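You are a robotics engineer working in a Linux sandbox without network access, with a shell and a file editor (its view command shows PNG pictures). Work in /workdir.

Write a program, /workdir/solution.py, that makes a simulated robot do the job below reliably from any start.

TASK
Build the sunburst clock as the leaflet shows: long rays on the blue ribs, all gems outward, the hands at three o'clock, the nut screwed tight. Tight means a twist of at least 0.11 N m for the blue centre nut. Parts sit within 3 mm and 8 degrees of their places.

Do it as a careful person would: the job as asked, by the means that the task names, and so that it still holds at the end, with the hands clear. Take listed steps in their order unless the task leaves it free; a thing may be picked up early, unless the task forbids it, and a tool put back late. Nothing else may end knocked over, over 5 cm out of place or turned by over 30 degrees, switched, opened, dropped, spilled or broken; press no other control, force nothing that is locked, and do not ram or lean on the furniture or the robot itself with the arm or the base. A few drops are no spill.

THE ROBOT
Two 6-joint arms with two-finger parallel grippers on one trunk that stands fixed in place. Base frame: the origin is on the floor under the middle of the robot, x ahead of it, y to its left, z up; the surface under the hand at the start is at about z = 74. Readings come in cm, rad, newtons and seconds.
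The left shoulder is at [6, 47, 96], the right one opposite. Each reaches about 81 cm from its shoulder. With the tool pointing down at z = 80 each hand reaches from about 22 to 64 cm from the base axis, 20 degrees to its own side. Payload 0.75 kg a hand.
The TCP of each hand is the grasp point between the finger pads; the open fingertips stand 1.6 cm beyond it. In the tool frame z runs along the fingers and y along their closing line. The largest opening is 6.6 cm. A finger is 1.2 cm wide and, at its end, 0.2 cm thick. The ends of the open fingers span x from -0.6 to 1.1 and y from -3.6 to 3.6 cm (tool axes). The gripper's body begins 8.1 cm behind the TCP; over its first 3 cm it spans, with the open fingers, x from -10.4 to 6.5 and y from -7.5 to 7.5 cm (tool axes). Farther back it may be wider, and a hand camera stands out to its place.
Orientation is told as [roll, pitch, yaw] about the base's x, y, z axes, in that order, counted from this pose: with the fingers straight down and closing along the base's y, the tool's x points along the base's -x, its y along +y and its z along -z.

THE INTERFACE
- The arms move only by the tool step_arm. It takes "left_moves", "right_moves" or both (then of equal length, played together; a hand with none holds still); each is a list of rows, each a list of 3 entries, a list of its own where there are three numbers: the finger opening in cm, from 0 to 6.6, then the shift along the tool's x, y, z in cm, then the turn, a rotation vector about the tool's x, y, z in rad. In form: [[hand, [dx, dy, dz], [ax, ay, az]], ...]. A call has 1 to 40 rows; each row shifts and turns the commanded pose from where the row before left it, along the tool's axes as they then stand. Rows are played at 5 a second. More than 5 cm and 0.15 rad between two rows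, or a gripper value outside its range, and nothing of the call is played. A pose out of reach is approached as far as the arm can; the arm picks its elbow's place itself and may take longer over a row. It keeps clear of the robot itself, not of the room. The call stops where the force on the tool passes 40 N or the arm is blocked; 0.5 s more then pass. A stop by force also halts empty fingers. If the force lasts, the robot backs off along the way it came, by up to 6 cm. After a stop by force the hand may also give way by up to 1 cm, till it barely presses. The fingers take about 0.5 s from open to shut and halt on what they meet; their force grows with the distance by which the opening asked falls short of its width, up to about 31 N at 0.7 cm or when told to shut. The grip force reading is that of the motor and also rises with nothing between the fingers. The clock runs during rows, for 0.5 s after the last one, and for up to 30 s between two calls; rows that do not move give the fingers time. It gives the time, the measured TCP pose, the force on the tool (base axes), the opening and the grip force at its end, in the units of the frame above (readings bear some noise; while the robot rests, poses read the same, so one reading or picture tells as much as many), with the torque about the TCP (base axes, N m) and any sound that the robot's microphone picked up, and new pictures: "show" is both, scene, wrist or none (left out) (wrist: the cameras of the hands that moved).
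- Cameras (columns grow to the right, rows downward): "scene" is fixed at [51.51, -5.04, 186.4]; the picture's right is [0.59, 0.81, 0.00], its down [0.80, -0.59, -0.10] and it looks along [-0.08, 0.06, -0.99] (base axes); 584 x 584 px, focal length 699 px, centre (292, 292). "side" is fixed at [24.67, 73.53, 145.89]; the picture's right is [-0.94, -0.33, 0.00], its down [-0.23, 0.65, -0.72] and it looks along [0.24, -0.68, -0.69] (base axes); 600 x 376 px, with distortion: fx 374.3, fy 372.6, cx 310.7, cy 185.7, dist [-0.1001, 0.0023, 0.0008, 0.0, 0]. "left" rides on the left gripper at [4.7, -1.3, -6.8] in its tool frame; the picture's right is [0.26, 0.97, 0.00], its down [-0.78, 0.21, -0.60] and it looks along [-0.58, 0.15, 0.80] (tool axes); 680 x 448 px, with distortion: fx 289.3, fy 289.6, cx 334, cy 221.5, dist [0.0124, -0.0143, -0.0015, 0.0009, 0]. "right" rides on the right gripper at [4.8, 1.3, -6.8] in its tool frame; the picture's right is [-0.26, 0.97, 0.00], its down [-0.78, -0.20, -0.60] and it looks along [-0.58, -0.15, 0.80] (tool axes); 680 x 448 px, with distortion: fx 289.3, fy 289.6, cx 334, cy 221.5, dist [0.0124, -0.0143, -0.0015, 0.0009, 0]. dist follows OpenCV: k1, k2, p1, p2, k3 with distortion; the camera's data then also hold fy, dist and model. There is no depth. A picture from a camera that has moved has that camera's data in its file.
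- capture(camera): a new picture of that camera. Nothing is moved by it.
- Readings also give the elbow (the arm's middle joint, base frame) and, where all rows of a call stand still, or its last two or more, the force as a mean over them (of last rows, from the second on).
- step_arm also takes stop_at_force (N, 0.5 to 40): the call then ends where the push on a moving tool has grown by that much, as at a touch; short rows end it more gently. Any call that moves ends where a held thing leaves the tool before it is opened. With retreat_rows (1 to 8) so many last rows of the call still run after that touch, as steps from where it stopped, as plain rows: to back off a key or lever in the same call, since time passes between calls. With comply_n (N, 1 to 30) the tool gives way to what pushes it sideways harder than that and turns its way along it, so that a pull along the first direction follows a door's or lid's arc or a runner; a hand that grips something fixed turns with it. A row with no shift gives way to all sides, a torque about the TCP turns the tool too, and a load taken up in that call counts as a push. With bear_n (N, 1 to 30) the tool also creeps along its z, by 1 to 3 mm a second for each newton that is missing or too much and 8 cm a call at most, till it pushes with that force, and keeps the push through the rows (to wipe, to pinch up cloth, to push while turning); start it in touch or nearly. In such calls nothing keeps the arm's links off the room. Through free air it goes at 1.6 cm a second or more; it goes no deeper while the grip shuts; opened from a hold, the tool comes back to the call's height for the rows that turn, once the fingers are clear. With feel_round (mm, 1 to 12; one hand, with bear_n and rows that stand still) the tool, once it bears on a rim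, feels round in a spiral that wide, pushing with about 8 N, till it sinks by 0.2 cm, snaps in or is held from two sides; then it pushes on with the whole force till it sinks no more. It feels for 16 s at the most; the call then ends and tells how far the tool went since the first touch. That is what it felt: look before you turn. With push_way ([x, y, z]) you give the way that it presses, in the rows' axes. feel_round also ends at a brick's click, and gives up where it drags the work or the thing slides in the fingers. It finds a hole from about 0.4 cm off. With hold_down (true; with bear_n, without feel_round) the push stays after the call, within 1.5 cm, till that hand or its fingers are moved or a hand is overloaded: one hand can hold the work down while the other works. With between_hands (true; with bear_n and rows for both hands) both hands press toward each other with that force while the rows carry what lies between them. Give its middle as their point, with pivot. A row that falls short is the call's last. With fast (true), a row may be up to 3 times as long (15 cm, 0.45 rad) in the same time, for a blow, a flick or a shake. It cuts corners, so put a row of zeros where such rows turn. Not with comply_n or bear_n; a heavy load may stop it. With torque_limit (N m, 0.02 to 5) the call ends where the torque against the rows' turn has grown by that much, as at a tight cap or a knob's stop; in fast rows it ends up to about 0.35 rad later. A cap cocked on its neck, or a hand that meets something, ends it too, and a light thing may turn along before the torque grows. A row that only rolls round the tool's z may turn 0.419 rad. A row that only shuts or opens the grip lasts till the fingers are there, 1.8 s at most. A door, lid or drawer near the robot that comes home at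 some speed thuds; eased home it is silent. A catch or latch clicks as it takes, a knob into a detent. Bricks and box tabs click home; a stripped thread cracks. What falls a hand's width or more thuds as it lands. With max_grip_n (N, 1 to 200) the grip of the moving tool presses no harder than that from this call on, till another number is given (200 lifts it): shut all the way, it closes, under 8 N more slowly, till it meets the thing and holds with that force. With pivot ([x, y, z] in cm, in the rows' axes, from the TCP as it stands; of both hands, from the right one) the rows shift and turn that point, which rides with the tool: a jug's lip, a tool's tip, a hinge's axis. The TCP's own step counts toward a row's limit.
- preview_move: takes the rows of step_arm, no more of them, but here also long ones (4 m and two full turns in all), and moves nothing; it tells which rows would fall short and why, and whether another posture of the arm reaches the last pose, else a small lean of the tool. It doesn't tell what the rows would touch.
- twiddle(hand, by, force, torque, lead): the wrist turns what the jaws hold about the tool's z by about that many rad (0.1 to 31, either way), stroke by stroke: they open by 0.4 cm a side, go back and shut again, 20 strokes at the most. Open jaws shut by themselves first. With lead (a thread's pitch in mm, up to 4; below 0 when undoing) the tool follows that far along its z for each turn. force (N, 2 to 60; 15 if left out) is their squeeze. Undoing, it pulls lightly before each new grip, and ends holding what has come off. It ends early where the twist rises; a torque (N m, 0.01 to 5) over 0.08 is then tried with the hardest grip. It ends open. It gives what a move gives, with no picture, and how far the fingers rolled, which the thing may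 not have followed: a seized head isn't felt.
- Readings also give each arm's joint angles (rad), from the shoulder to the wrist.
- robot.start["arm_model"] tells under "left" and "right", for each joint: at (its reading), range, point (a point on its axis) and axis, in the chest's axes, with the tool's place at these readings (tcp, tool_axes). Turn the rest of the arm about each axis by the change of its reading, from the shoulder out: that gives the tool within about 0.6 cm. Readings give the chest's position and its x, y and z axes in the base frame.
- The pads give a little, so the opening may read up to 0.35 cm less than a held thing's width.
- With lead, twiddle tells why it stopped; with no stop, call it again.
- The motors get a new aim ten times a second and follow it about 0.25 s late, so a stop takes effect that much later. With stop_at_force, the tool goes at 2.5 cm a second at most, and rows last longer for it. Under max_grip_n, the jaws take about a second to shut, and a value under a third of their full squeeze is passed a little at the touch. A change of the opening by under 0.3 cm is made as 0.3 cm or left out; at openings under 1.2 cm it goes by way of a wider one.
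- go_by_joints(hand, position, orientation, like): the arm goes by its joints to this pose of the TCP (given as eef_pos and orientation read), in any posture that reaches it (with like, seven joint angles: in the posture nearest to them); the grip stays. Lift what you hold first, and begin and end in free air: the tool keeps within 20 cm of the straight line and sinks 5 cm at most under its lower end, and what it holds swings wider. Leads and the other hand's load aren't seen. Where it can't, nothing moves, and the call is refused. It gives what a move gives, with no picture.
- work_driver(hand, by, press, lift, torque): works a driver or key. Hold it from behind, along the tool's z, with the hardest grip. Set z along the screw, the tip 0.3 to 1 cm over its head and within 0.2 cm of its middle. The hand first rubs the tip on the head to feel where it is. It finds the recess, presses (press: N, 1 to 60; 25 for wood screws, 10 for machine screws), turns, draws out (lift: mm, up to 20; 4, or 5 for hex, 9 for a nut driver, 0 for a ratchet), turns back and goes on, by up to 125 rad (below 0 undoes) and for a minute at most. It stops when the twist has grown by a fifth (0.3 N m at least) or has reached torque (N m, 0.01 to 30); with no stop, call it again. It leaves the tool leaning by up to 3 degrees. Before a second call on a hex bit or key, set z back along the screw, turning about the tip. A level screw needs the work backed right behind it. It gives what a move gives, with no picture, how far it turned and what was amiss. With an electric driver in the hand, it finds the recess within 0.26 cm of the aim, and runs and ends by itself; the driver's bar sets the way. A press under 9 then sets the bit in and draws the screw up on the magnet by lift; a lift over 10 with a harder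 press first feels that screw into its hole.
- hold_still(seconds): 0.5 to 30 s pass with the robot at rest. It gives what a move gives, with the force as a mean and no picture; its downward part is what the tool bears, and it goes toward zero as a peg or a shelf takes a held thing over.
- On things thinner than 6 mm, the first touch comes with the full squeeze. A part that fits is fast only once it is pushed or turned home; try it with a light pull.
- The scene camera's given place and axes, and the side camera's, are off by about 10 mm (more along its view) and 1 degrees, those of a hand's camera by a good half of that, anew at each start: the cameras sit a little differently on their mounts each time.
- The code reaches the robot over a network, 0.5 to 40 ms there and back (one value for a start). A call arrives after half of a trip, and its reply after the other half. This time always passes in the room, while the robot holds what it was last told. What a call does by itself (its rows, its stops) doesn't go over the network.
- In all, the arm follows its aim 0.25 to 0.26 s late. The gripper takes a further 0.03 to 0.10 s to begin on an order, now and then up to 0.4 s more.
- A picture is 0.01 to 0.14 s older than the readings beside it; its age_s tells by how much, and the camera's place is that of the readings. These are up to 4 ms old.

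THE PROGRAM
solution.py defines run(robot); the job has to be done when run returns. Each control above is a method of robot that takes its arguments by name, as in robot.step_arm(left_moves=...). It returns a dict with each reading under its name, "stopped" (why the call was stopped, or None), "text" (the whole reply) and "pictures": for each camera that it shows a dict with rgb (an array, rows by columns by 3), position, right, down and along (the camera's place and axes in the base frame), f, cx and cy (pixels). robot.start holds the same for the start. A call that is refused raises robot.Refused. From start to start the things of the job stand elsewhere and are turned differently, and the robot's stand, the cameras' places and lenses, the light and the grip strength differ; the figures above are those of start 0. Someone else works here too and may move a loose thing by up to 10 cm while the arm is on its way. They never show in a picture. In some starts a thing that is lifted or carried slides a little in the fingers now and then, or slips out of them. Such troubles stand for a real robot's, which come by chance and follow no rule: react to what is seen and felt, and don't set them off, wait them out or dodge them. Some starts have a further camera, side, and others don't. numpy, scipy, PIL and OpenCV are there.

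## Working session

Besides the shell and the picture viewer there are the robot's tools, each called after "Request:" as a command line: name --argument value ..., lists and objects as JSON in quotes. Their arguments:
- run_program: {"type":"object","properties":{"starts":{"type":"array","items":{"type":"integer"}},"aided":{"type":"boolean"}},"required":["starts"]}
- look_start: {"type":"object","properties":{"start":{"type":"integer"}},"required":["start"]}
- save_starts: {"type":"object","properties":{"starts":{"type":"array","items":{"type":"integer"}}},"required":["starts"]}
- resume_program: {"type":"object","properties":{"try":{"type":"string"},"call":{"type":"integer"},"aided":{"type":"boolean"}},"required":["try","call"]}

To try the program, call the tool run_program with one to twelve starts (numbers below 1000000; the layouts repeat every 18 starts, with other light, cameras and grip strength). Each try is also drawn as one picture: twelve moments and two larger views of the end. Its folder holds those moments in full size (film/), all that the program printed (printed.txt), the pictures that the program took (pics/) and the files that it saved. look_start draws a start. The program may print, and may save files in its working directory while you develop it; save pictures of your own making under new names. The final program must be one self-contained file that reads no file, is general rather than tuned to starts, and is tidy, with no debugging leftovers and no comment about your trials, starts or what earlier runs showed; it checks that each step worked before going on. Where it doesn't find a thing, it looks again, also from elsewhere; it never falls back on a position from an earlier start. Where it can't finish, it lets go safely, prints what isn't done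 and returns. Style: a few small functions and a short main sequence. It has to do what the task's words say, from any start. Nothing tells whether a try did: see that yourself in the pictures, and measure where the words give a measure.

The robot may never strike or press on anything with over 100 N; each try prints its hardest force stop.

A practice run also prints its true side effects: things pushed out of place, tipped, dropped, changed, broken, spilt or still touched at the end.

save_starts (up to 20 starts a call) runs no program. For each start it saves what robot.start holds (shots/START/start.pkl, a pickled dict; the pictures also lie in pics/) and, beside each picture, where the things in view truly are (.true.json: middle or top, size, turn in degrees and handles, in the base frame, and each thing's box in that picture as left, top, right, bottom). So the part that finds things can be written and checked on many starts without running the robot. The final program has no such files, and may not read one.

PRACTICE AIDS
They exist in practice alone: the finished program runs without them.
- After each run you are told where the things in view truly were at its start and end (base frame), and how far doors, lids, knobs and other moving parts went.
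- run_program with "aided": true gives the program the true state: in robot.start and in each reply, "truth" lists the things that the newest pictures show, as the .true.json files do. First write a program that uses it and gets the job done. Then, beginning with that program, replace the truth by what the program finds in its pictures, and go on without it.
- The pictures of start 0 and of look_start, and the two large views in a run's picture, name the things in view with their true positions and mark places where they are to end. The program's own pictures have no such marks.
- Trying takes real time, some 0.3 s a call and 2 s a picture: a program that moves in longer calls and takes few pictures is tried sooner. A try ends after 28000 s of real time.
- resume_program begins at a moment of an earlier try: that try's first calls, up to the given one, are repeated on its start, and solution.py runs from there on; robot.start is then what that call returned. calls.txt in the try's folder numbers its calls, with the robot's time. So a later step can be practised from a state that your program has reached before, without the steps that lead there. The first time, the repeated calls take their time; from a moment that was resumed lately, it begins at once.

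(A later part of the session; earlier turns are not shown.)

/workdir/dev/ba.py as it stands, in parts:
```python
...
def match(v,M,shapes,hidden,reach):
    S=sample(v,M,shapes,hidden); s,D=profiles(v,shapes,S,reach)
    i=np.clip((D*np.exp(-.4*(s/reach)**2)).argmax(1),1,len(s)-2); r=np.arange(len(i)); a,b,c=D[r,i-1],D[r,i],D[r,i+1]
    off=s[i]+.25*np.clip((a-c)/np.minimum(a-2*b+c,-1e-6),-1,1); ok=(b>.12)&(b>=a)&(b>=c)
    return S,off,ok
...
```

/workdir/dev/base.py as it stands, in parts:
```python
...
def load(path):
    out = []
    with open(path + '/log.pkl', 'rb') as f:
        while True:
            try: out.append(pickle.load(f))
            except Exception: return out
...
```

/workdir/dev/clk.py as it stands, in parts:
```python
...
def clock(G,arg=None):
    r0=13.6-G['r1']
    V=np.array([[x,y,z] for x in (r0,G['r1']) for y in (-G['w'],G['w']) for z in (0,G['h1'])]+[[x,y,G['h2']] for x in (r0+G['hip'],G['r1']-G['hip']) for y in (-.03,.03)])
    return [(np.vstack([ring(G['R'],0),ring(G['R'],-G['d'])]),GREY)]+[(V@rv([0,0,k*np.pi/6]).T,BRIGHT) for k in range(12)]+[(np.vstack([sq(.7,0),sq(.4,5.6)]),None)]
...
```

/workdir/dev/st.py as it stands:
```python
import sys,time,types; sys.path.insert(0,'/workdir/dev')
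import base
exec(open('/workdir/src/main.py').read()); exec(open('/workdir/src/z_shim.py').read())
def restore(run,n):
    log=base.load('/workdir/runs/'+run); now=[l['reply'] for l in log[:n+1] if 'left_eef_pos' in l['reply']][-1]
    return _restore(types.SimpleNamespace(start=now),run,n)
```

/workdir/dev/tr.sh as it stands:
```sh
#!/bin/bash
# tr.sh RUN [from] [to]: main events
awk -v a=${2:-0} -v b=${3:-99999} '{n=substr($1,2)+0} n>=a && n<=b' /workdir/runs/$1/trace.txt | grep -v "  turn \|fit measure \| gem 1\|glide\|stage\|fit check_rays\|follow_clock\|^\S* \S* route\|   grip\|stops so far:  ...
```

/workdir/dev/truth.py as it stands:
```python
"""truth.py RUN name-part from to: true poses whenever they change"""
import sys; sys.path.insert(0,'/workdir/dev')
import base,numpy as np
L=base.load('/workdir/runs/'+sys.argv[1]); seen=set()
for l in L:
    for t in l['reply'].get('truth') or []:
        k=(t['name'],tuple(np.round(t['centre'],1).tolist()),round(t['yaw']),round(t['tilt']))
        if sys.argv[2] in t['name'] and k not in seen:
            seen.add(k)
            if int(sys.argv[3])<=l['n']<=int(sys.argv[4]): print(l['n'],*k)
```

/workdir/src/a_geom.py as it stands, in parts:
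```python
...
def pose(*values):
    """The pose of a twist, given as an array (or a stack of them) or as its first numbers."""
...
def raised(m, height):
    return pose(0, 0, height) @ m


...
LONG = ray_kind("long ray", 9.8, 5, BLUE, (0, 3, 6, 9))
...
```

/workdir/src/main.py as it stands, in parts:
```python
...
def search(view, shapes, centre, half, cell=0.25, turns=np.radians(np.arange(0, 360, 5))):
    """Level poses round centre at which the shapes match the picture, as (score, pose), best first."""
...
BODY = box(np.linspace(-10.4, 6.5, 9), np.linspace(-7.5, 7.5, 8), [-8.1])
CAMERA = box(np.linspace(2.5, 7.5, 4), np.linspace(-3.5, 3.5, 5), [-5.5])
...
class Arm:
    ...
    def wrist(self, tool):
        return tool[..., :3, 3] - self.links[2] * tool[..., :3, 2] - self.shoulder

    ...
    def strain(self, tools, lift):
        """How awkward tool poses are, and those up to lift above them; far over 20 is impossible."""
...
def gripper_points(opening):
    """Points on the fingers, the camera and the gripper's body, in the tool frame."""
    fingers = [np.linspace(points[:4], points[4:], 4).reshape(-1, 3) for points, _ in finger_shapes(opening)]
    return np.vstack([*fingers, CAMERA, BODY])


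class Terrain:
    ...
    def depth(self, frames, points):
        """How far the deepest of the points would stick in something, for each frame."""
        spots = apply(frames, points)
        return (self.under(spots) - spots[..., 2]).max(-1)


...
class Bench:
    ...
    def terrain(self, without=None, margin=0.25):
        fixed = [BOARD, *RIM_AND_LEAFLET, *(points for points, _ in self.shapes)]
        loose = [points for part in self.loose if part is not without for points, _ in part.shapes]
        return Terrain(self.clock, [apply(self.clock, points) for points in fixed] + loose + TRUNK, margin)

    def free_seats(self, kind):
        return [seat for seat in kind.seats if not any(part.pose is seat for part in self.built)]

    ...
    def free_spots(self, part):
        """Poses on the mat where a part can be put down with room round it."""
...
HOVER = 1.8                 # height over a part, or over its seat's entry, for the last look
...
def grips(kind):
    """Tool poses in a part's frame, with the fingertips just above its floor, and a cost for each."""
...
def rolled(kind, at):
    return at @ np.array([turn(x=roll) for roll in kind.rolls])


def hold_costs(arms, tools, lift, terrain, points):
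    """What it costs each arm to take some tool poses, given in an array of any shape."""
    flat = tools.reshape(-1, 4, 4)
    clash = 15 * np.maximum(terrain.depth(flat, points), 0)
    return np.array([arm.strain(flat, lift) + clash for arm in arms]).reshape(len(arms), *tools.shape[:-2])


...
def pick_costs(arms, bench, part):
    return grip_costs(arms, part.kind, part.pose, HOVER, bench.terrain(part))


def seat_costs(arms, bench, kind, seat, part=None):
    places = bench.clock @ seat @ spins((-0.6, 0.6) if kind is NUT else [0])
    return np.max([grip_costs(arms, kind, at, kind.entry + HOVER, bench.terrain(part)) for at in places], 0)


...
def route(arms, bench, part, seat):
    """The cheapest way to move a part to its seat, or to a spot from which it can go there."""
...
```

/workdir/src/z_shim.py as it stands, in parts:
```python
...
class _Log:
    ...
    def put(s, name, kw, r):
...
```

```bash
cd /workdir; for r in 67 57 69; do echo == $r; grep "MISHAP\|REJECT\|PUT DOWN\|FEEL\|SLID\|DRAG\|TIGHT\|NOT LOC" runs/028_start$r/trace.txt | cut -c1-110; done; echo == 41; W=170 dev/tr.sh 028_start41 85 125 | grep -v "fit "
```

```text
== 67
[65 156s] PUT DOWN long ray [30.13  8.33 75.51]
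[95 229s] PUT DOWN long ray [30.13  8.33 75.51]
[369 818s] PUT DOWN nut [30.2   5.31 74.93]
[604 1189s] DRAG 8.3
[618 1220s] DRAG 7.4
[632 1251s] DRAG 6.3
[646 1282s] DRAG 6.2
[646 1282s] TIGHT True
== 57
[79 184s] PUT DOWN long ray [39.1  10.47 75.39]
[138 330s] PUT DOWN long ray [41.63 13.44 75.39]
[216 486s] PUT DOWN short ray [ 41.59 -16.62  75.39]
[228 506s] PUT DOWN short ray [ 41.59 -16.62  75.39]
[290 632s] PUT DOWN short ray [39.01 10.47 75.39]
[372 845s]    NOT LOCATED dial [51.3   1.19 77.95 -7.02  5.62 23.33] tilt 9
[372 845s] MISHAP the dial cannot be taken from where it seemed to be
[380 866s]    NOT LOCATED dial [ 49.68  -1.55  79.98 -13.59   6.41  26.82] tilt 15
[393 898s] PUT DOWN dial [44.27 19.34 74.81]
[483 1113s] PUT DOWN nut [36.66 10.6  74.81]
[816 1620s] DRAG 6.8
[829 1650s] DRAG 6.3
[842 1680s] DRAG 5.5
[855 1710s] DRAG 4.8
[855 1710s] TIGHT True
== 69
[64 150s] PUT DOWN long ray [43.28 10.56 75.83]
[95 225s] PUT DOWN long ray [46.01  7.44 75.83]
[128 312s] PUT DOWN long ray [46.07  4.47 75.83]
[237 526s] REJECT short ray [  7.03  -4.07   0.86   1.27   5.77 -29.86]
[297 651s] PUT DOWN short ray [35.68 -1.39 75.83]
[342 754s]    NOT LOCATED hour hand [ 52.18 -59.95  74.25   0.     0.   -35.  ] tilt 0
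[389 842s] MISHAP stopped in row 1 (left hand): the force on the tool passed its limit at 40 N (the readings a
[629 1202s] DRAG 8.3
[643 1233s] DRAG 7.7
[657 1264s] DRAG 6.8
[671 1294s] DRAG 6.5
[671 1294s] TIGHT True
== 41
[85 194s]    located long ray [58.94 23.44 75.39  0.03  0.29 -0.07] tilt 0
[85 194s] MISHAP the long ray cannot be taken from where it seemed to be
[89 206s] parts 3 built nut(48.4,23.3,15) dial(54.1,-25.0,-120) minute hand(47.1,-38.5,0) hour hand(60.6,-43.2,20) short ray(40.9,-39.2,-30) short ray(32.6,22.3,-140) sho
[89 206s] NEXT long ray
[91 216s]    located long ray [58.92 23.46 75.37 -0.04  0.1  -0.04] tilt 0
[91 216s] MISHAP the long ray cannot be taken from where it seemed to be
[95 228s] parts 3 built nut(48.4,23.3,15) dial(54.1,-25.0,-120) minute hand(47.1,-38.5,0) hour hand(60.6,-43.2,20) short ray(40.9,-39.2,-30) short ray(32.6,22.3,-140) sho
[95 228s] NEXT long ray
[97 235s]    located long ray [ 29.29 -14.41  74.69  -0.63   5.56  91.21] tilt 5
[100 247s]    NOT LOCATED long ray~ [ 29.29 -14.41  74.69  -0.63   5.56  91.21] tilt 5
[100 247s] MISHAP the long ray cannot be taken from where it seemed to be
[117 280s] parts 3 built nut(48.4,23.3,15) dial(54.1,-25.0,-120) minute hand(47.1,-38.5,0) hour hand(60.6,-43.2,20) short ray(40.9,-39.2,-30) short ray(32.6,22.3,-140) sh
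[123 308s] NEXT long ray
```

```bash
cd /workdir; echo == 44; n=$(grep -m1 "NEXT hour" runs/028_start44/trace.txt | sed 's/^.\([0-9]*\).*/\1/'); awk -v a=$n '{n=substr($1,2)+0} n>=a && n<=a+45' runs/028_start44/trace.txt | grep -v "stage" | cut -c1-160 | head -60; python3 dev/truth.py 028_start44 hour 0 999
```

```text
== 44
[281 585s]       fit fit_next dial 1 sup 0.73/0.73 sc 184 at [43.65  3.48 78.34] moved [ 0.07  0.01  0.07  0.1   3.5  -0.7 ]
[281 585s] BUILT dial 13 1.5
[281 585s] NEXT hour hand
[281 585s] route hour hand [ 55.74 -40.01  73.97] right grip [0.51 0.51 1.77] tilt 19 to [0. 0.] [ 30.62  -8.58  74.97   0.     0.   -89.78]
[283 590s]       fit measure hour hand 1 sup 0.46/0.46 sc 39 at [ 55.35 -40.5   74.  ] moved [ 0.31 -0.24  0.03 -0.1   0.12  0.28]
[283 590s]       fit measure hour hand 1 sup 0.61/0.61 sc 51 at [ 55.67 -40.43  75.  ] moved [ 0.06 -0.04 -0.   -0.25 14.42 -2.27]
[283 590s]    located hour hand [  55.67  -40.43   75.     16.34    7.97 -131.43] tilt 14
[283 590s] route hour hand [ 55.67 -40.43  75.  ] right grip [ 0.56 -0.15  1.8 ] tilt 12 to [0. 0.] None
[285 594s]       fit measure hour hand 2 sup 0.41/0.41 sc 94 at [ 55.4  -40.5   74.03] moved [ 0.23 -0.15  0.05 -0.01  0.04  1.68]
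[285 594s]       fit measure hour hand 2 sup 0.59/0.58 sc 113 at [ 55.5  -40.42  74.53] moved [ 0.22 -0.13 -0.42 -5.97 -0.6  -0.07]
[285 594s]    located hour hand [  55.5   -40.42   74.53   12.57   14.48 -130.65] tilt 15
[286 595s]       glide right [ 54.88 -41.18  76.85] err mm [-3.91 -0.92 -3.62] deg [-0.15  0.18 -0.37] lag [-3.21  4.02 -2.49] F [-6.1, 0.2, 2.0]
[287 596s]       glide right [ 54.88 -41.18  76.15] err mm [ 0.59 -0.01  0.96] deg [0.01 0.02 0.06] lag [-2.63  3.99 -1.53] F [-6.5, 0.0, 2.5]
[288 598s]    grip 0 0.83 [ 54.91 -40.55  76.49]
[288 598s] MISHAP the hour hand is not in the hand
[289 600s]    grip 1.83 1.82 [ 54.92 -40.58  76.49]
[292 608s] parts 13 built nut(45.3,32.2,15) minute hand(42.3,-33.3,0) hour hand(56.8,-41.0,170)
[292 608s] NEXT hour hand
[292 608s] route hour hand [ 56.83 -41.04  73.97] right grip [ 0.56 -0.15  1.8 ] tilt 12 to [0. 0.] None
[294 616s]       fit measure hour hand 1 sup 0.45/0.45 sc 50 at [ 57.14 -42.11  73.95] moved [-0.13  0.04 -0.03  0.1   0.04 -4.27]
[294 616s]       fit measure hour hand 1 sup 0.50/0.50 sc 53 at [ 57.1  -42.08  73.89] moved [-0.08  0.03 -0.11 -6.98 -4.22 -4.67]
[294 616s]    located hour hand [ 57.14 -42.11  73.95  -0.04   0.15 165.73] tilt 0
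[294 616s] route hour hand [ 57.14 -42.11  73.95] right grip [ 0.56 -0.15  1.8 ] tilt 12 to [0. 0.] None
[296 618s]       fit measure hour hand 2 sup 0.40/0.31 sc 79 at [ 57.16 -42.09  73.94] moved [-0.02 -0.03 -0.04 -0.14 -0.01 -0.5 ]
[296 618s]       fit measure hour hand 2 sup 0.32/0.26 sc 94 at [ 57.01 -41.87  74.07] moved [ 0.19 -0.2   0.12  8.58 12.11  1.62]
[296 618s]    NOT LOCATED hour hand [ 57.14 -42.11  73.95  -0.04   0.15 165.73] tilt 0
[296 618s] MISHAP the hour hand cannot be taken from where it seemed to be
[297 619s]    grip 4.6 4.61 [ 56.62 -41.26  77.42]
[300 628s] parts 13 built nut(45.3,32.2,15) minute hand(42.3,-33.3,0) hour hand(56.8,-41.0,170)
[300 628s] NEXT hour hand
[300 628s] route hour hand [ 56.83 -41.04  73.97] right grip [ 0.56 -0.15  1.8 ] tilt 12 to [0. 0.] None
[302 635s]       fit measure hour hand 1 sup 0.49/0.49 sc 51 at [ 57.15 -42.1   73.95] moved [-0.14  0.03 -0.03 -0.13 -0.04 -4.45]
[302 635s]       fit measure hour hand 1 sup 0.54/0.54 sc 53 at [ 57.14 -42.03  73.83] moved [-0.11 -0.03 -0.17 -8.01 -3.25 -3.84]
[302 635s]    located hour hand [ 57.15 -42.1   73.95   0.04  -0.19 165.55] tilt 0
[302 635s] route hour hand [ 57.15 -42.1   73.95] right grip [ 0.56 -0.15  1.8 ] tilt 12 to [0. 0.] None
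[304 637s]       fit measure hour hand 2 sup 0.35/0.32 sc 75 at [ 57.15 -42.1   73.95] moved [-0.    0.   -0.02 -0.05 -0.15 -0.52]
[304 637s]       fit measure hour hand 2 sup 0.47/0.40 sc 80 at [ 57.08 -42.02  73.66] moved [ 0.09 -0.06 -0.28 -5.29 -5.91 -0.09]
[304 637s]    NOT LOCATED hour hand [ 57.15 -42.1   73.95   0.04  -0.19 165.55] tilt 0
[304 637s] MISHAP the hour hand cannot be taken from where it seemed to be
[305 639s]    grip 4.6 4.61 [ 56.7  -41.2   77.28]
[321 670s] parts 13 built nut(45.3,32.2,15) minute hand(42.3,-33.5,0) hour hand(52.8,8.2,-135)
[321 670s] NEXT hour hand
[321 670s] route hour hand [52.83  8.21 78.28] left grip [0.04 0.04 1.94] tilt 12 to [0. 0.] None
[323 676s]       fit measure hour hand 1 sup 0.08/0.08 sc 3 at [50.41  5.25 75.02] moved [ 0.27 -0.3   0.04  0.21  0.1  -2.73]
[323 676s]       fit measure hour hand 1 sup 0.24/0.24 sc 19 at [50.35  5.4  78.21] moved [ 0.17 -0.17 -0.09 -2.2   2.43 -3.69]
[323 676s]    NOT LOCATED hour hand [  52.83    8.21   78.28   -0.     -0.   -135.  ] tilt 0
[325 680s]       fit measure hour hand 1 sup 0.15/0.15 sc 8 at [51.89  5.25 74.98] moved [-0.17 -0.35  0.01 -0.07 -0.03 -0.97]
[325 680s]       fit measure hour hand 1 sup 0.25/0.25 sc 17 at [51.9   5.55 78.59] moved [-0.13 -0.05 -0.01  3.11 -4.    0.51]
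[325 680s]    NOT LOCATED hour hand [  52.83    8.21   78.28   -0.     -0.   -135.  ] tilt 0
[325 680s] MISHAP the hour hand cannot be taken from where it seemed to be
[326 681s]    grip 6.6 6.59 [47.36 13.71 90.96]
0 hour hand (54.7, -41.2, 75.0) 141 21
288 hour hand (54.6, -40.4, 75.9) -135 97
289 hour hand (54.5, -40.7, 75.3) -119 113
290 hour hand (55.6, -41.3, 74.4) -103 180
```

```bash
cd /workdir; echo == 40; n=$(grep -m1 "NEXT nut" runs/028_start40/trace.txt | sed 's/^.\([0-9]*\).*/\1/'); awk -v a=$n '{n=substr($1,2)+0} n>=a' runs/028_start40/trace.txt | grep -v "glide\|  turn \|fit \|grip " | cut -c1-150 | head -70;  python3 dev/truth.py 028_start40 nut 0 999 | tail -32 | cut -d' ' -f1,5- | tr '\n' ';'
```

```text
== 40
[557 1309s] BUILT minute hand 15 1.5
[557 1309s] NEXT nut
[560 1324s]    located nut [53.8  18.69 75.08  0.03  0.06 14.91] tilt 0
[562 1329s]    located nut [53.88 18.73 75.   -0.07  0.19 13.21] tilt 0
[570 1342s] PUT DOWN nut [40.32  0.45 75.07]
[570 1342s] NEXT nut
[573 1355s]    located nut [40.4   0.89 75.06 -0.02  0.03 15.42] tilt 0
[575 1358s]    located nut [40.39  0.82 75.05 -0.   -0.01 16.53] tilt 0
[583 1371s]       stage goal -0.10 err mm [ 0.24 -4.59] h 0.29 F [15.0, 11.2, 1.0]
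[583 1371s]    lower 0.29 span 58.9
[593 1382s]    screw False 11 torque -0.01 nut [-0.32 -0.45  0.15] w 2.15 tilt 6
[596 1386s] NEXT nut
[598 1392s]    NOT LOCATED nut [ 53.42 -12.19  82.23   0.02  -0.2    0.51] tilt 0
[600 1394s]    NOT LOCATED nut [ 53.42 -12.19  82.23   0.02  -0.2    0.51] tilt 0
[600 1394s] MISHAP the nut cannot be taken from where it seemed to be
[617 1425s] parts 15 built nut(46.6,-15.8,15)
[617 1425s] NEXT nut
[620 1436s]    located nut [ 45.85 -15.73  78.47   1.27   7.96  14.65] tilt 8
[622 1439s]    located nut [ 45.85 -15.73  78.49   1.24  12.95  16.33] tilt 13
[628 1454s] MISHAP the nut has slid too far in the hand
[634 1470s] PUT DOWN nut [ 57.77 -26.59  75.07]
[636 1477s] parts 15 built nut(57.6,-26.3,15)
[636 1477s] NEXT nut
[638 1483s]    located nut [ 57.54 -26.47  75.06   0.05   0.11  15.13] tilt 0
[640 1486s]    NOT LOCATED nut [ 57.54 -26.47  75.06   0.05   0.11  15.13] tilt 0
[640 1486s] MISHAP the nut cannot be taken from where it seemed to be
[644 1495s] parts 15 built nut(57.6,-26.3,15)
[644 1495s] NEXT nut
[646 1501s]    located nut [ 57.53 -26.49  75.09  -0.11   0.04  15.39] tilt 0
[648 1504s]    NOT LOCATED nut [ 57.53 -26.49  75.09  -0.11   0.04  15.39] tilt 0
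[648 1504s] MISHAP the nut cannot be taken from where it seemed to be
[652 1513s] parts 15 built nut(40.3,-11.6,10)
[652 1513s] NEXT nut
[654 1518s]    NOT LOCATED nut [ 40.32 -11.57  78.67   0.     0.    10.  ] tilt 0
[656 1522s]    NOT LOCATED nut [ 40.32 -11.57  78.67   0.     0.    10.  ] tilt 0
[656 1522s] MISHAP the nut cannot be taken from where it seemed to be
[673 1552s] parts 15 built nut(55.1,0.9,0)
[673 1552s] NEXT nut
[676 1566s]    NOT LOCATED nut [55.07  0.93 75.07  0.    0.    0.  ] tilt 0
[679 1581s]    NOT LOCATED nut [55.07  0.93 75.07  0.    0.    0.  ] tilt 0
[679 1581s] MISHAP the nut cannot be taken from where it seemed to be
[683 1589s] parts 15 built nut(67.6,-11.8,25)
[683 1589s] NEXT nut
[685 1596s]    NOT LOCATED nut [ 67.57 -11.82  78.33   0.     0.    25.  ] tilt 0
[687 1605s]    NOT LOCATED nut [ 67.57 -11.82  78.33   0.     0.    25.  ] tilt 0
[687 1605s] MISHAP the nut cannot be taken from where it seemed to be
[691 1612s] parts 15 built nut(53.8,-25.1,0)
[691 1612s] NEXT nut
[693 1619s]    NOT LOCATED nut [ 53.82 -25.07  78.67   0.     0.     0.  ] tilt 0
[695 1627s]    NOT LOCATED nut [ 53.82 -25.07  78.67   0.     0.     0.  ] tilt 0
[695 1627s] MISHAP the nut cannot be taken from where it seemed to be
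[699 1634s] parts 15 built nut(57.6,-26.3,15)
[699 1634s] NEXT nut
[701 1641s]    located nut [ 57.52 -26.47  75.07   0.02   0.03  15.63] tilt 0
[703 1643s]    NOT LOCATED nut [ 57.52 -26.47  75.07   0.02   0.03  15.63] tilt 0
[703 1643s] MISHAP the nut cannot be taken from where it seemed to be
[703 1643s] STUCK a step fails again and again
554 -11.5, 81.4) -90 0;555 -11.5, 81.1) -89 0;565 (53.9, 18.7, 76.1) 95 1;566 (40.6, -0.1, 78.1) 82 1;567 (40.8, 0.4, 76.8) 82 1;568 (40.6, 0.8, 76.1) 82 1;569 (40.6, 0.8, 76.1) 82 0;579 (53.7, -11.8, 86.1) 127 0;581 (53.1, -11.1, 83.8) 128 1;582 (53.6, -11.5, 83.9) 127 0;583 (54.0, -11.4, 83.4) 128 1;584 (54.0, -11.5, 83.4) 113 1;585 (54.1, -11.5, 83.4) 98 1;586 (54.0, -11.7, 83.4) 83 1;587 (54.0, -11.8, 83.4) 68 1;588 (53.9, -11.9, 83.4) 53 0;589 (53.7, -11.9, 83.4) 38 1;590 (53.5, -12.0, 83.4) 23 0;591 (53.4, -12.0, 83.4) 8 0;592 (53.3, -12.0, 83.4) -7 0;593 (53.2, -11.9, 83.4) -22 1;594 (52.9, -12.2, 83.2) -23 23;595 -11.5, 81.1) -88 0;595 (46.3, -15.8, 79.4) -137 90;625 (46.2, -16.0, 79.6) -148 97;626 (52.0, -12.3, 87.6) 140 90;627 (53.3, -11.6, 85.9) -142 87;629 (57.4, -24.4, 86.1) -41 81;630 (58.2, -26.7, 78.3) -113 87;631 (57.8, -26.6, 76.9) -114 87;632 (57.8, -26.6, 76.2) -113 87;633 (57.9, -26.5, 76.2) -135 90;
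```

```bash
cd /workdir/dev; grep "NEXT\|route" ../runs/028_start41/trace.txt | head -14 | cut -c1-150; python3 - <<'EOF'
from st import *
import pickle
job=restore('028_start41',89); b=job.bench
p=[p for p in b.loose if p.kind is LONG][0]; p.pose[:3,3]=58.92,23.46,75.37
print(p.pose[:3,3], b.clock[:3,3]); seat=b.free_seats(LONG)[0]
pick=pick_costs(job.arms,b,p).min(-1); put=seat_costs(job.arms,b,LONG,seat,p).min(-1)
print(pick.min(1),put.min(1),(pick+put).min(1)); w=route(job.arms,b,p,seat); print(w.cost,w.spot)
print([(np.degrees(a.offsets)) for a in job.arms])
poses,own=grips(LONG)
for arm in job.arms:
    tools=(rolled(LONG,b.clock@seat)@poses[:,None]).reshape(-1,4,4)
    s=arm.strain(tools,LONG.entry+HOVER); d=b.terrain(p).depth(tools,gripper_points(2.6))
    for i in np.argsort(s+15*np.maximum(d,0))[:3]: print(arm.side,tools[i][:3,3],s[i].round(1),d[i].round(2),norm(arm.wrist(tools[i])).round(1),norm(arm.wrist(raised(tools[i],2.6))).round(1))
arm=job.arms[0];tools=(rolled(LONG,p.pose)@poses[:,None]).reshape(-1,4,4); s=arm.strain(tools,HOVER); d=b.terrain(p).depth(tools,gripper_points(2.6))
for i in np.argsort(s+15*np.maximum(d,0))[:3]: print(arm.side,tools[i][:3,3],s[i].round(1),d[i].round(2),norm(arm.wrist(tools[i])).round(1))
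EOF
```

```text
[32 67s] NEXT long ray
[32 67s] route long ray [56.84 43.5  75.46] left grip [-1.04  0.    1.23] tilt 6 to [0.  9.1] None
[35 89s] route long ray [56.86 42.8  75.97] left grip [-1.04  0.    1.23] tilt 6 to [0.  9.1] None
[49 117s] NEXT long ray
[49 117s] route long ray [58.84 28.75 75.46] left grip [-1.04  0.    1.23] tilt 6 to [-9.1  0. ] None
[51 121s] route long ray [59.   28.46 75.47] left grip [-1.04  0.    1.23] tilt 6 to [-9.1  0. ] None
[65 149s] NEXT long ray
[65 149s] route long ray [59.09 18.75 75.46] left grip [-3.46  0.    1.05] tilt 33 to [-0.  -9.1] None
[67 152s] route long ray [58.92 18.49 75.38] left grip [-3.46  0.    1.05] tilt 33 to [-0.  -9.1] None
[82 184s] NEXT long ray
[82 184s] route long ray [58.84 23.75 75.46] left grip [-3.46  0.    1.05] tilt 33 to [9.1 0. ] None
[85 194s] route long ray [58.94 23.44 75.39] left grip [-3.46  0.    1.05] tilt 33 to [9.1 0. ] None
[89 206s] NEXT long ray
[89 206s] route long ray [58.87 23.77 75.46] left grip [-3.46  0.    1.05] tilt 33 to [9.1 0. ] None
[58.92 23.46 75.37] [48.62 -1.49 76.98]
[   0.   3882.34] [78.82  4.35] [  82.2  3886.69]
82.19971298403313 None
[array([ 0.12, -0.03,  0.14, -0.37, -0.46, -2.32]), array([-0.16,  0.06,  0.23,  0.26, -0.56,  0.33])]
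left [54.26 -1.41 78.61] 76.7 -0.06 59.8 59.9
left [54.81 -1.37 78.96] 143.6 1.08 60.2 60.2
left [55.26 -1.41 78.61] 203.6 -0.06 60.5 60.5
right [54.37 -1.63 78.68] 3.1 -0.06 58.9 59.0
right [54.26 -1.62 78.61] 3.6 -0.06 57.5 57.6
right [55.26 -1.62 78.61] 3.9 -0.06 58.2 58.2
left [57.75 23.46 76.59] 0.0 -0.11 56.9
left [57.09 23.46 76.59] 0.0 -0.11 56.3
left [56.75 23.46 76.59] 0.0 -0.11 56.0
```

```bash
cd /workdir/dev; python3 - <<'EOF'
from st import *
job=restore('028_start41',89); b=job.bench; arms=job.arms
print([(p.kind.name,p.pose[:2,3].round(1)) for p in b.loose])
part=[p for p in b.loose if p.kind is LONG][0]; part.pose[:3,3]=58.92,23.46,75.37
seat=b.free_seats(LONG)[0]; poses,own=grips(LONG)
spots=b.free_spots(part); print(len(spots)); print(np.unique(spots[:,:2,3].round(0),axis=0))
bulk = np.vstack([CAMERA, BODY[abs(BODY[:, 1]) > 7]])
there = hold_costs(arms, spots[:, None] @ poses, HOVER, b.terrain(part), bulk) + own / 2
print(there.min(2).round(0))
EOF
```

```text
[('nut', array([48.4, 23.3])), ('dial', array([ 54.1, -25. ])), ('minute hand', array([ 47.1, -38.5])), ('hour hand', array([ 60.6, -43.2])), ('short ray', array([ 40.9, -39.2])), ('short ray', array([32.6, 22.3])), ('short ray', array([ 40.6, -32.7])), ('short ray', array([39.4, 28.5])), ('short ray', array([ 39.6, -26.5])), ('short ray', array([39.4, 38. ])), ('short ray', array([ 39.1, -19.2])), ('short ray', array([41.6, 12.3])), ('long ray', array([58.9, 23.8]))]
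152
[[41. 20.]
 [43. 20.]
 [48. 32.]
 [48. 35.]
 [51. 32.]
 [51. 35.]
 [51. 38.]
 [53. 16.]
 [53. 19.]
 [53. 25.]
 [53. 28.]
 [53. 31.]
 [53. 34.]
 [53. 37.]
 [56. 13.]
 [56. 16.]
 [56. 19.]
 [56. 22.]
 [56. 25.]
 [56. 28.]
 [56. 31.]
 [56. 34.]
 [56. 37.]]
[[   0.    0.    0.    0.    0.    0.    0.    0.    0.    0.    0.    0.    0.    0.    0.   -0.    0.    0.    0.    0.    0.    0.    0.    0.    0.    0.    0.   -0.    0.    0.    0.    0.
     0.    0.    0.    0.    0.    0.    0.   -0.    0.    0.    0.    0.    0.    0.    0.    0.    0.    0.   -0.    0.    0.    0.    0.    0.    0.    0.    0.    0.    0.    0.    0.    0.
     0.   -0.    0.    0.    0.    0.    0.    0.    0.    0.    0.    0.    0.   -0.    0.    0.    0.    0.    0.    0.    1.    0.    0.    0.    0.    0.    0.    0.    0.    0.    0.    0.
     0.    0.    0.    0.    0.    0.    0.    0.    0.    0.    0.    0.    0.    0.    0.    0.    0.    0.    0.    0.    0.    0.    0.    0.    0.   -0.    0.    0.    0.    0.    0.    0.
     0.    0.    0.    0.    0.   -0.    0.    0.    0.    0.    0.    0.    0.    0.    0.    0.    0.   -0.    0.    0.    0.    0.    0.    0.]
 [3108. 3106. 3360. 3359. 3483. 5943. 3821. 5942. 5369. 4153. 3667. 3990. 5107. 6463. 5502. 4469. 4067. 4332. 5278. 6461. 4973. 3794. 3384. 3762. 4923. 6194. 5121. 4120. 3785. 4094. 5078. 6194.
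  5536. 4344. 3905. 4261. 5401. 6715. 5679. 4667. 4306. 4597. 5564. 6713. 6102. 6240. 3030. 3127. 1880. 1602. 2230. 2002. 4322. 4451. 4774. 5922. 4912. 5924. 5159. 4005. 3632. 4052. 5235. 6444.
  5316. 4338. 4033. 4378. 5382. 6445. 5716. 4548. 4156. 4542. 5705. 6965. 5868. 4878. 4557. 4872. 5859. 6965. 6276. 6423. 3575. 3568. 1631. 2090. 3418. 4090. 1990. 2376. 3510. 4088. 2139. 1898.
  2528. 4609. 2492. 2295. 2823. 4609. 2382. 2972. 4255. 2782. 3273. 4368. 3425. 4691. 5650. 3737. 4814. 5650. 4810. 3698. 3379. 3893. 5137. 6171. 4982. 4041. 3779. 4194. 5268. 6173. 5357. 4229.
  3888. 4353. 5592. 6693. 5524. 4568. 4289. 4672. 5732. 6695. 5908. 4765. 4403. 4833. 6055. 7215. 6070. 5101. 4804. 5158. 6204. 7216. 6461. 6619.]]
```

```bash
cd /workdir/dev; awk '{n=substr($1,2)+0} n>=578 && n<=596' ../runs/028_start40/trace.txt | grep -v "  turn" | cut -c1-190; python3 fv.py 3 2 340 260 028_start44 283 285 296 028_start40 580 638 640
```

```text
[578 1361s]    grip 0 2.16 [40.35  0.72 76.75]
[580 1365s]       fit look_at_held held 1 sup 0.71/0.71 sc 41 at [ 53.62 -12.26  85.59] moved [ 0.07  0.   -0.   -0.05 -0.23  0.09]
[580 1365s]       fit look_at_held held 1 sup 0.82/0.82 sc 41 at [ 53.63 -12.27  85.63] moved [ 0.08  0.   -0.04 -0.05  6.09 -0.01]
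[580 1365s]       fit follow_clock clock 1 sup 0.74/0.74 sc 890 at [ 53.32 -11.58  77.14] moved [ 0.02 -0.01 -0.03  0.04 -0.12 -0.07]
[581 1367s]       glide right [ 53.33 -11.61  85.17] err mm [-4.31  3.12 -6.15] deg [-0.37  0.68  0.34] lag [-2.04 -0.05  2.98] F [-12.7, -9.5, -0.4]
[582 1368s]       glide right [ 53.33 -11.61  84.57] err mm [ 1.28 -0.78  0.95] deg [ 0.22 -0.4  -0.21] lag [-0.79 -0.83  3.9 ] F [12.6, 8.6, -2.5]
[583 1371s]       stage goal -0.10 err mm [ 0.24 -4.59] h 0.29 F [15.0, 11.2, 1.0]
[583 1371s]    lower 0.29 span 58.9
[593 1382s]    screw False 11 torque -0.01 nut [-0.32 -0.45  0.15] w 2.15 tilt 6
[594 1384s]    grip 3.35 3.35 [ 52.87 -11.93  84.13]
[596 1386s]       fit fit_next nut 1 sup 0.07/0.07 sc -20 at [ 53.42 -12.19  82.23] moved [ 0.11 -0.61  0.06  0.02 -0.2   0.68]
[596 1386s] NEXT nut
[596 1386s] route nut [ 53.42 -12.19  82.23] right grip [-0.01 -0.05  1.85] tilt 6 to [0. 0.] None
```

View /workdir/pics/m.png

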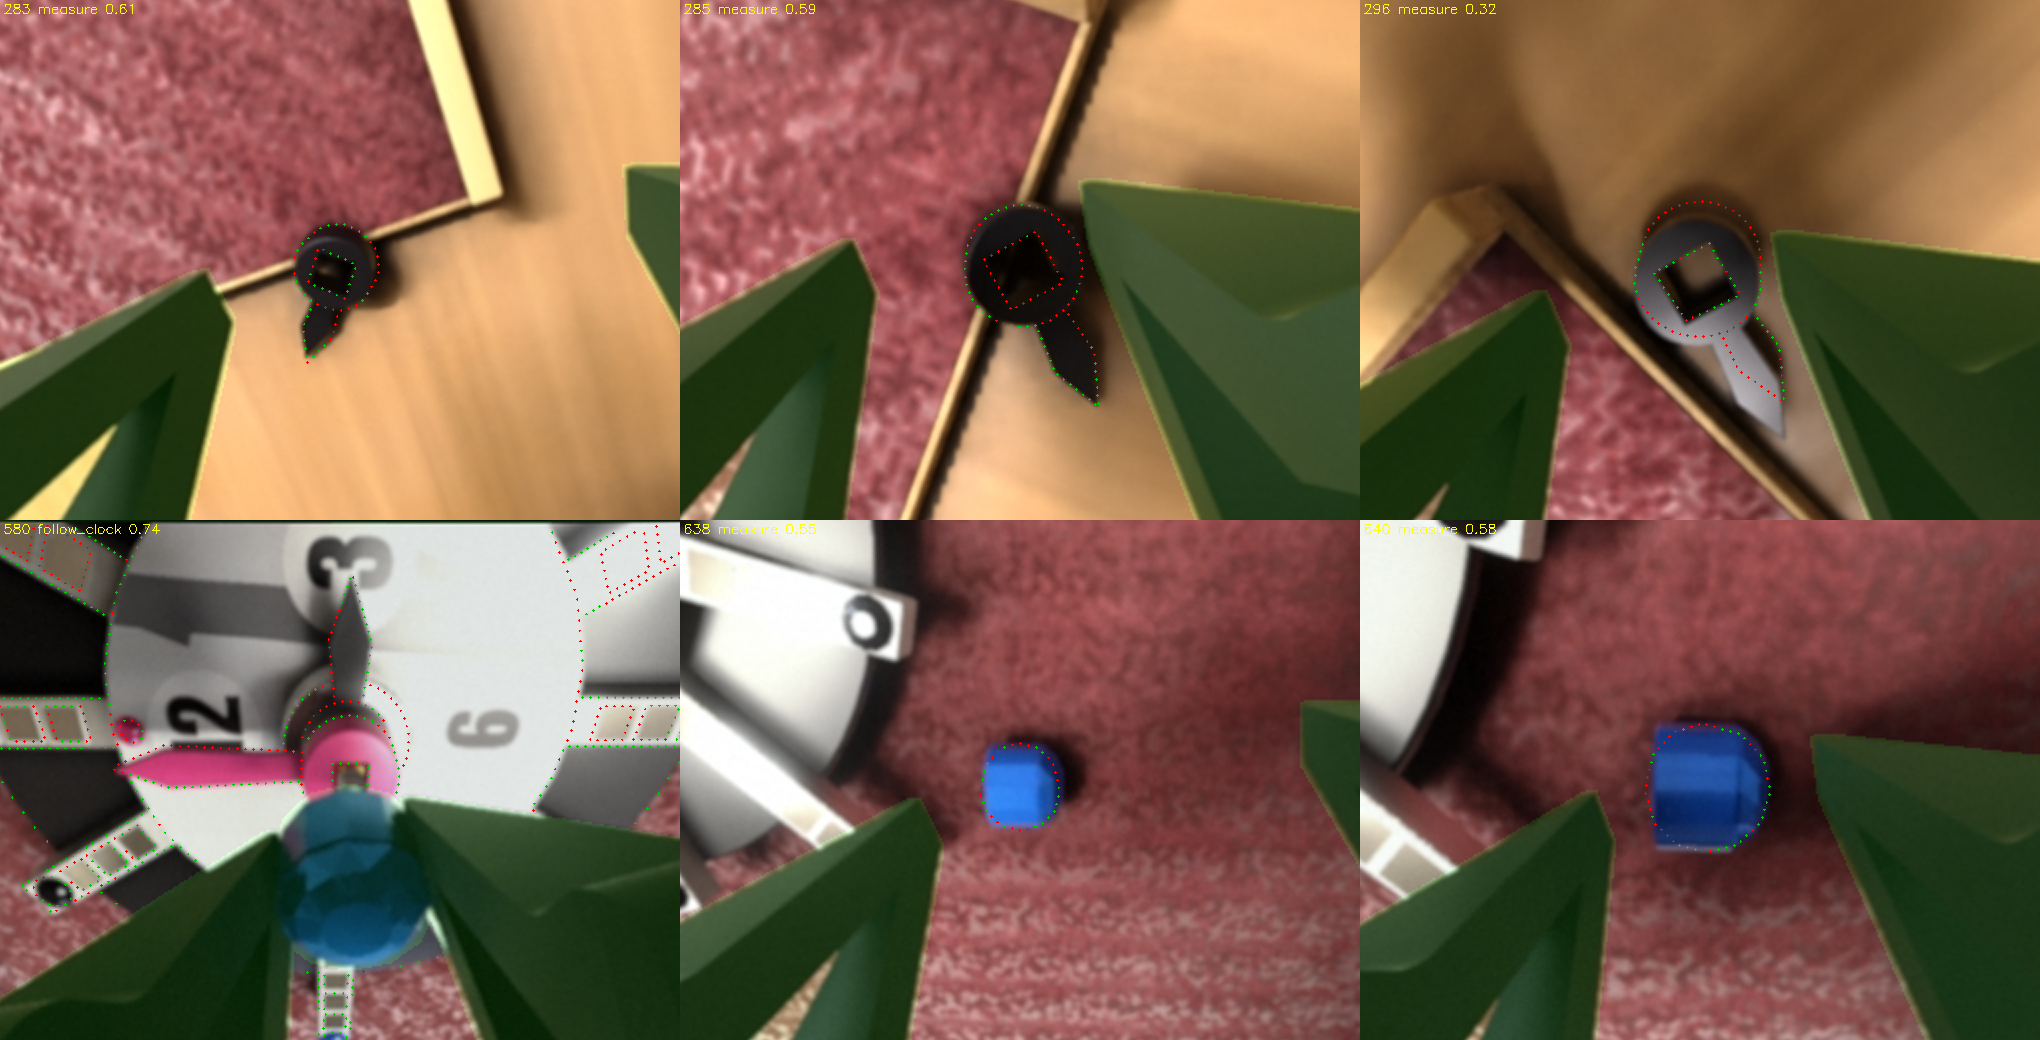

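```bash
cd /workdir; for f in runs/0{19,21,22,23,28}*/trace.txt; do awk -v f=$f '/NEXT nut/{on=1} on&&/stage/{s=$0} on&&/   lower/{sub(/.*stage/,"",s); print f, s, $5,$6}' $f; done | sed 's/runs.//;s/.trace.txt//' | cut -c1-120; cd dev; python3 - <<'EOF'
import base,numpy as np,re
for run in ('028_start67','028_start69','028_start57'):
    L=base.load('/workdir/runs/'+run); T={}
    for l in open(f'/workdir/runs/{run}/trace.txt'):
        m=re.match(r'\[(\d+) .*turn j6 .* torque (\S+)',l)
        if m: T[int(m[1])]=float(m[2])
    out=[];last=None
    for l in L[-125:]:
        t={x['name']:x for x in l['reply'].get('truth') or []}
        if 'blue centre nut' in t and 'minute hand' in t:
            k=(round(t['blue centre nut']['yaw']),round(t['minute hand']['yaw']+90))
            if k!=last or l['n'] in T: out.append(f"{k[0]}/{k[1]}"+(f":{T[l['n']]}" if l['n'] in T else ''))
            last=k
    print(run,' '.join(out[-32:]))
EOF
```

```text
019_start18  goal -0.10 err mm [-1.05 -0.59] h 0.19 F [12.6, -16.0, -1.5] span 59.1
019_start26  goal -0.10 err mm [-0.28  0.6 ] h 0.02 F [-9.1, 9.9, 2.0] span 58.0
019_start30  goal -0.10 err mm [-0.43 -0.64] h 0.16 F [-3.9, 2.7, -1.2] span 58.6
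021_start0  goal -0.10 err mm [-0.01 -0.56] h 0.13 F [2.9, -5.1, 9.3] span 58.8
023_start37  goal -0.10 err mm [0.54 0.38] h 0.08 F [-6.3, -4.0, 5.5] span 55.3
023_start43  goal -0.10 err mm [ 0.39 -0.44] h 0.04 F [-0.2, -0.6, 7.0] span 55.3
023_start50  goal -0.10 err mm [0.11 0.07] h 0.19 F [9.2, 6.3, 0.2] span 59.1
028_start40  goal -0.10 err mm [ 0.24 -4.59] h 0.29 F [15.0, 11.2, 1.0] span 58.9
028_start57  goal -0.10 err mm [-1.11  0.78] h 0.07 F [-11.0, -8.6, 1.5] span 58.7
028_start67  goal -0.10 err mm [-0.29 -0.07] h 0.01 F [-4.5, -5.5, 5.5] span 55.3
028_start69  goal -0.10 err mm [-1.12  0.11] h -0.01 F [-1.0, -0.5, 6.2] span 48.9
028_start67 171/-6:0.08 157/-6:0.02 142/-6:0.0 142/-4 127/-4:0.06 112/-4:-0.02 97/-4:0.02 82/-4:0.06 67/-4:0.03 52/-4:0.04 37/-4:0.05 22/-4:0.05 7/-4:0.06 -8/-4:0.04 -23/-4:0.03 -38/-4:0.05 -53/-4:0.04 -68/-4:0.04 -83/-5:0.08 -98/-6:0.05 -113/-7:0.12 -128/-7:0.07 -143/-8:0.21 -157/-9:0.18 -172/-9:0.25 175/-10:0.3 174/-10 175/-10 -175/-7:-0.13 -174/-7 -171/-6:-0.18 -171/-6:-0.18
028_start69 -143/-1 -158/-1:0.05 -174/-1:0.01 171/-1:0.06 156/-1:0.01 141/-1:0.02 126/-1:-0.01 111/-1:0.06 96/-1:-0.0 81/-1:-0.02 66/-1:0.04 51/-1:-0.0 36/-1:0.0 21/-1:0.06 6/-1:0.02 -9/-1:0.04 -23/-2:0.08 -38/-2:0.12 -53/-3:0.06 -68/-4:0.11 -83/-5:0.17 -98/-5:0.15 -112/-6:0.25 -127/-7:0.25 -137/-8:0.29 -138/-9:0.1 -141/-9:0.29 -155/-10:0.42 -148/-7:-0.3 -146/-6:-0.24 -145/-6 -145/-5:-0.23
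028_start57 -146/0:-0.03 -160/0:-0.03 -176/0:-0.03 170/0:-0.09 155/0:-0.06 153/0 138/0:0.01 123/0:-0.04 108/0:0.01 94/0:0.05 79/-1:0.03 65/-2:0.06 64/-2 50/-2:0.03 38/-3:0.02 23/-4:0.07 9/-4:0.16 -5/-5:0.17 -17/-6:0.26 -30/-7:0.25 -40/-8:0.32 -41/-8 -41/-8:0.08 -46/-9:0.32 -45/-9 -34/-6:-0.24 -34/-5 -34/-6 -24/-5:-0.3 -24/-4 -24/-5 -21/-4:-0.18
```

```bash
cd /workdir; W=140 dev/tr.sh 028_start57 355 382 | grep -v "parts"; python3 dev/truth.py 028_start57 dial 1 400 | cut -d' ' -f1,4- | tr '\n' ';'; echo; W=200 dev/tr.sh 028_start69 380 397 | grep -v parts;  awk '{n=substr($1,2)+0} n>=386 && n<=389' runs/028_start69/trace.txt | cut -c1-180; grep -h "leaves\|left the\|thud\|sound" runs/0{19,21,22,23,28}*/trace.txt | cut -c1-160
```

```text
[362 818s]    lower 1.95 span 58.7
[365 822s]       fit fit_next dial 1 sup 0.17/0.17 sc 39 at [49.4  -1.11 78.39] moved [-0.24  0.58  0.28  1.93  8.58  1.23]
[365 822s] NEXT dial
[367 828s]    located dial [50.91  0.78 77.78 -8.53  5.19 25.7 ] tilt 10
[369 831s]    located dial [51.3   1.19 77.95 -7.02  5.62 23.33] tilt 9
[372 845s]    NOT LOCATED dial [51.3   1.19 77.95 -7.02  5.62 23.33] tilt 9
[372 845s] MISHAP the dial cannot be taken from where it seemed to be
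[376 855s] NEXT dial
[378 862s]    located dial [ 49.68  -1.55  79.98 -13.59   6.41  26.82] tilt 15
[380 866s]    NOT LOCATED dial [ 49.68  -1.55  79.98 -13.59   6.41  26.82] tilt 15
350 (54.0, -20.5, 75.8) 1 0;351 (49.2, -4.8, 87.1) -104 12;352 (48.3, -1.2, 85.6) -50 1;354 (48.5, -1.6, 84.1) -51 0;355 (48.6, -1.5, 83.5) -51 0;356 (48.8, -1.5, 83.1) -50 1;357 (48.7, -1.5, 82.2) -50 0;358 (48.6, -1.5, 81.1) -51 0;359 (48.7, -1.3, 81.2) -50 10;360 (48.7, -1.3, 81.1) -50 11;361 (48.7, -1.3, 81.1) -50 14;363 (48.7, -1.3, 81.1) -50 13;371 (48.7, -1.3, 81.1) -51 14;373 (48.6, -1.3, 81.0) -53 17;374 (48.6, -1.2, 81.0) -56 17;375 (48.6, -1.3, 81.0) -58 17;388 (48.6, -1.3, 81.0) -59 16;389 (43.6, 19.3, 77.7) -2 2;390 (43.4, 19.4, 76.3) -2 2;391 (43.3, 19.5, 75.8) -2 0;392 (43.2, 19.6, 75.7) -2 0;
[380 829s]    located nut [41.42 19.23 75.24 -0.05  0.02 16.33] tilt 0
[382 832s]    located nut [41.43 19.24 75.22 -0.    0.06 20.81] tilt 0
[389 842s] !! step_arm stopped in row 1 (left hand): the force on the tool passed its limit at 40 N (the readings are from after the stop); the commanded pose is now the measured one ['stops so far: 1
[389 842s]    rebase [ 0.17 -0.25  0.44  0.2   0.39  0.05]
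[389 842s] MISHAP stopped in row 1 (left hand): the force on the tool passed its limit at 40 N (the readings are from after the stop); the commanded pose is now the measured one
[393 851s] NEXT nut
[395 858s]    located nut [35.71 -1.28 75.26  0.04 -0.02 14.59] tilt 0
[397 861s]    located nut [35.68 -1.25 75.27  0.09 -0.07 11.47] tilt 0
[387 840s]       glide left [35.45 -1.47 77.46] err mm [0.11 0.82 0.7 ] deg [-0.03 -0.09  0.16] lag [1.63 0.37 2.62] F [-1.1, 1.7, 3.0]
[388 841s]       glide left [35.45 -1.47 76.66] err mm [0.58 1.42 2.2 ] deg [ 0.16 -0.02  0.29] lag [2.22 1.78 4.81] F [-3.9, 6.0, 8.6]
[389 842s] !! step_arm stopped in row 1 (left hand): the force on the tool passed its limit at 40 N (the readings are from after the stop); the commanded pose is now the measured o
[389 842s]    rebase [ 0.17 -0.25  0.44  0.2   0.39  0.05]
[389 842s] MISHAP stopped in row 1 (left hand): the force on the tool passed its limit at 40 N (the readings are from after the stop); the commanded pose is now the measured one
[168 405s] !! step_arm stopped in row 7 (right hand): the held thing left the tool; the commanded pose is now the measured one ['stopped in row 7 (right hand): 
[168 405s] MISHAP stopped in row 7 (right hand): the held thing left the tool; the commanded pose is now the measured one
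```

```bash
cd /workdir; python3 - <<'EOF'
import re,glob,numpy as np
out=[]
for f in glob.glob('runs/02[38]_*/trace.txt'):
    st=[]
    for l in open(f):
        if 'NEXT' in l: kind=l.split('NEXT ')[1].strip()
        m=re.search(r'stage goal \S+ err mm \[(.*?)\] h (\S+)',l)
        if m: st.append((np.hypot(*map(float,m[1].split()))/10,float(m[2])))
        if '   lower' in l: out.append((kind,len(st),*st[-1],f[5:16],l[:5])); st=[]
for k in ('long ray','short ray','dial','hour hand','minute hand'):
    o=[x for x in out if x[0]==k]; ok=np.array([x[2:4] for x in o if x[3]<=.3])
    print(k,len(o),'lat',np.quantile(ok[:,0],(.5,.9,1)).round(2),'dist>0.3:',(np.hypot(ok[:,0],np.maximum(ok[:,1],0))>.3).sum(),'lat>.3',(ok[:,0]>.3).sum(),'fail',[(round(x[2],2),x[3],x[4],x[5]) for x in o if x[3]>.3],'stages',np.bincount([x[1] for x in o]))
EOF
```

```text
long ray 56 lat [0.12 0.22 0.29] dist>0.3: 6 lat>.3 0 fail [(np.float64(0.96), 0.56, '023_start39', '[97 2'), (np.float64(0.28), 0.44, '028_start40', '[467 '), (np.float64(0.47), 0.41, '028_start67', '[130 '), (np.float64(0.71), 0.59, '028_start57', '[96 2'), (np.float64(0.64), 0.63, '028_start57', '[105 '), (np.float64(0.6), 0.76, '028_start44', '[49 1')] stages [ 0  6 30  5  5  8  1  0  0  1]
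short ray 89 lat [0.1  0.2  0.34] dist>0.3: 7 lat>.3 2 fail [(np.float64(0.68), 0.62, '023_start49', '[229 '), (np.float64(0.54), 0.52, '023_start49', '[269 '), (np.float64(0.28), 0.49, '023_start51', '[256 '), (np.float64(0.09), 0.39, '028_start40', '[277 '), (np.float64(0.38), 0.44, '028_start67', '[251 '), (np.float64(0.75), 0.99, '028_start67', '[277 '), (np.float64(0.61), 0.61, '028_start57', '[308 '), (np.float64(0.34), 0.48, '023_start43', '[389 ')] stages [ 0 16 45  8  4 14  1  0  1]
dial 10 lat [0.03 0.05 0.07] dist>0.3: 0 lat>.3 0 fail [(np.float64(0.5), 2.28, '028_start40', '[507 '), (np.float64(0.71), 1.95, '028_start57', '[362 '), (np.float64(0.42), 0.62, '028_start57', '[421 ')] stages [0 0 0 0 1 2 3 2 0 0 0 1 0 1]
hour hand 7 lat [0.07 0.09 0.09] dist>0.3: 0 lat>.3 0 fail [] stages [0 0 0 1 3 2 0 1]
minute hand 7 lat [0.05 0.08 0.1 ] dist>0.3: 0 lat>.3 0 fail [] stages [0 0 3 2 1 1]
```

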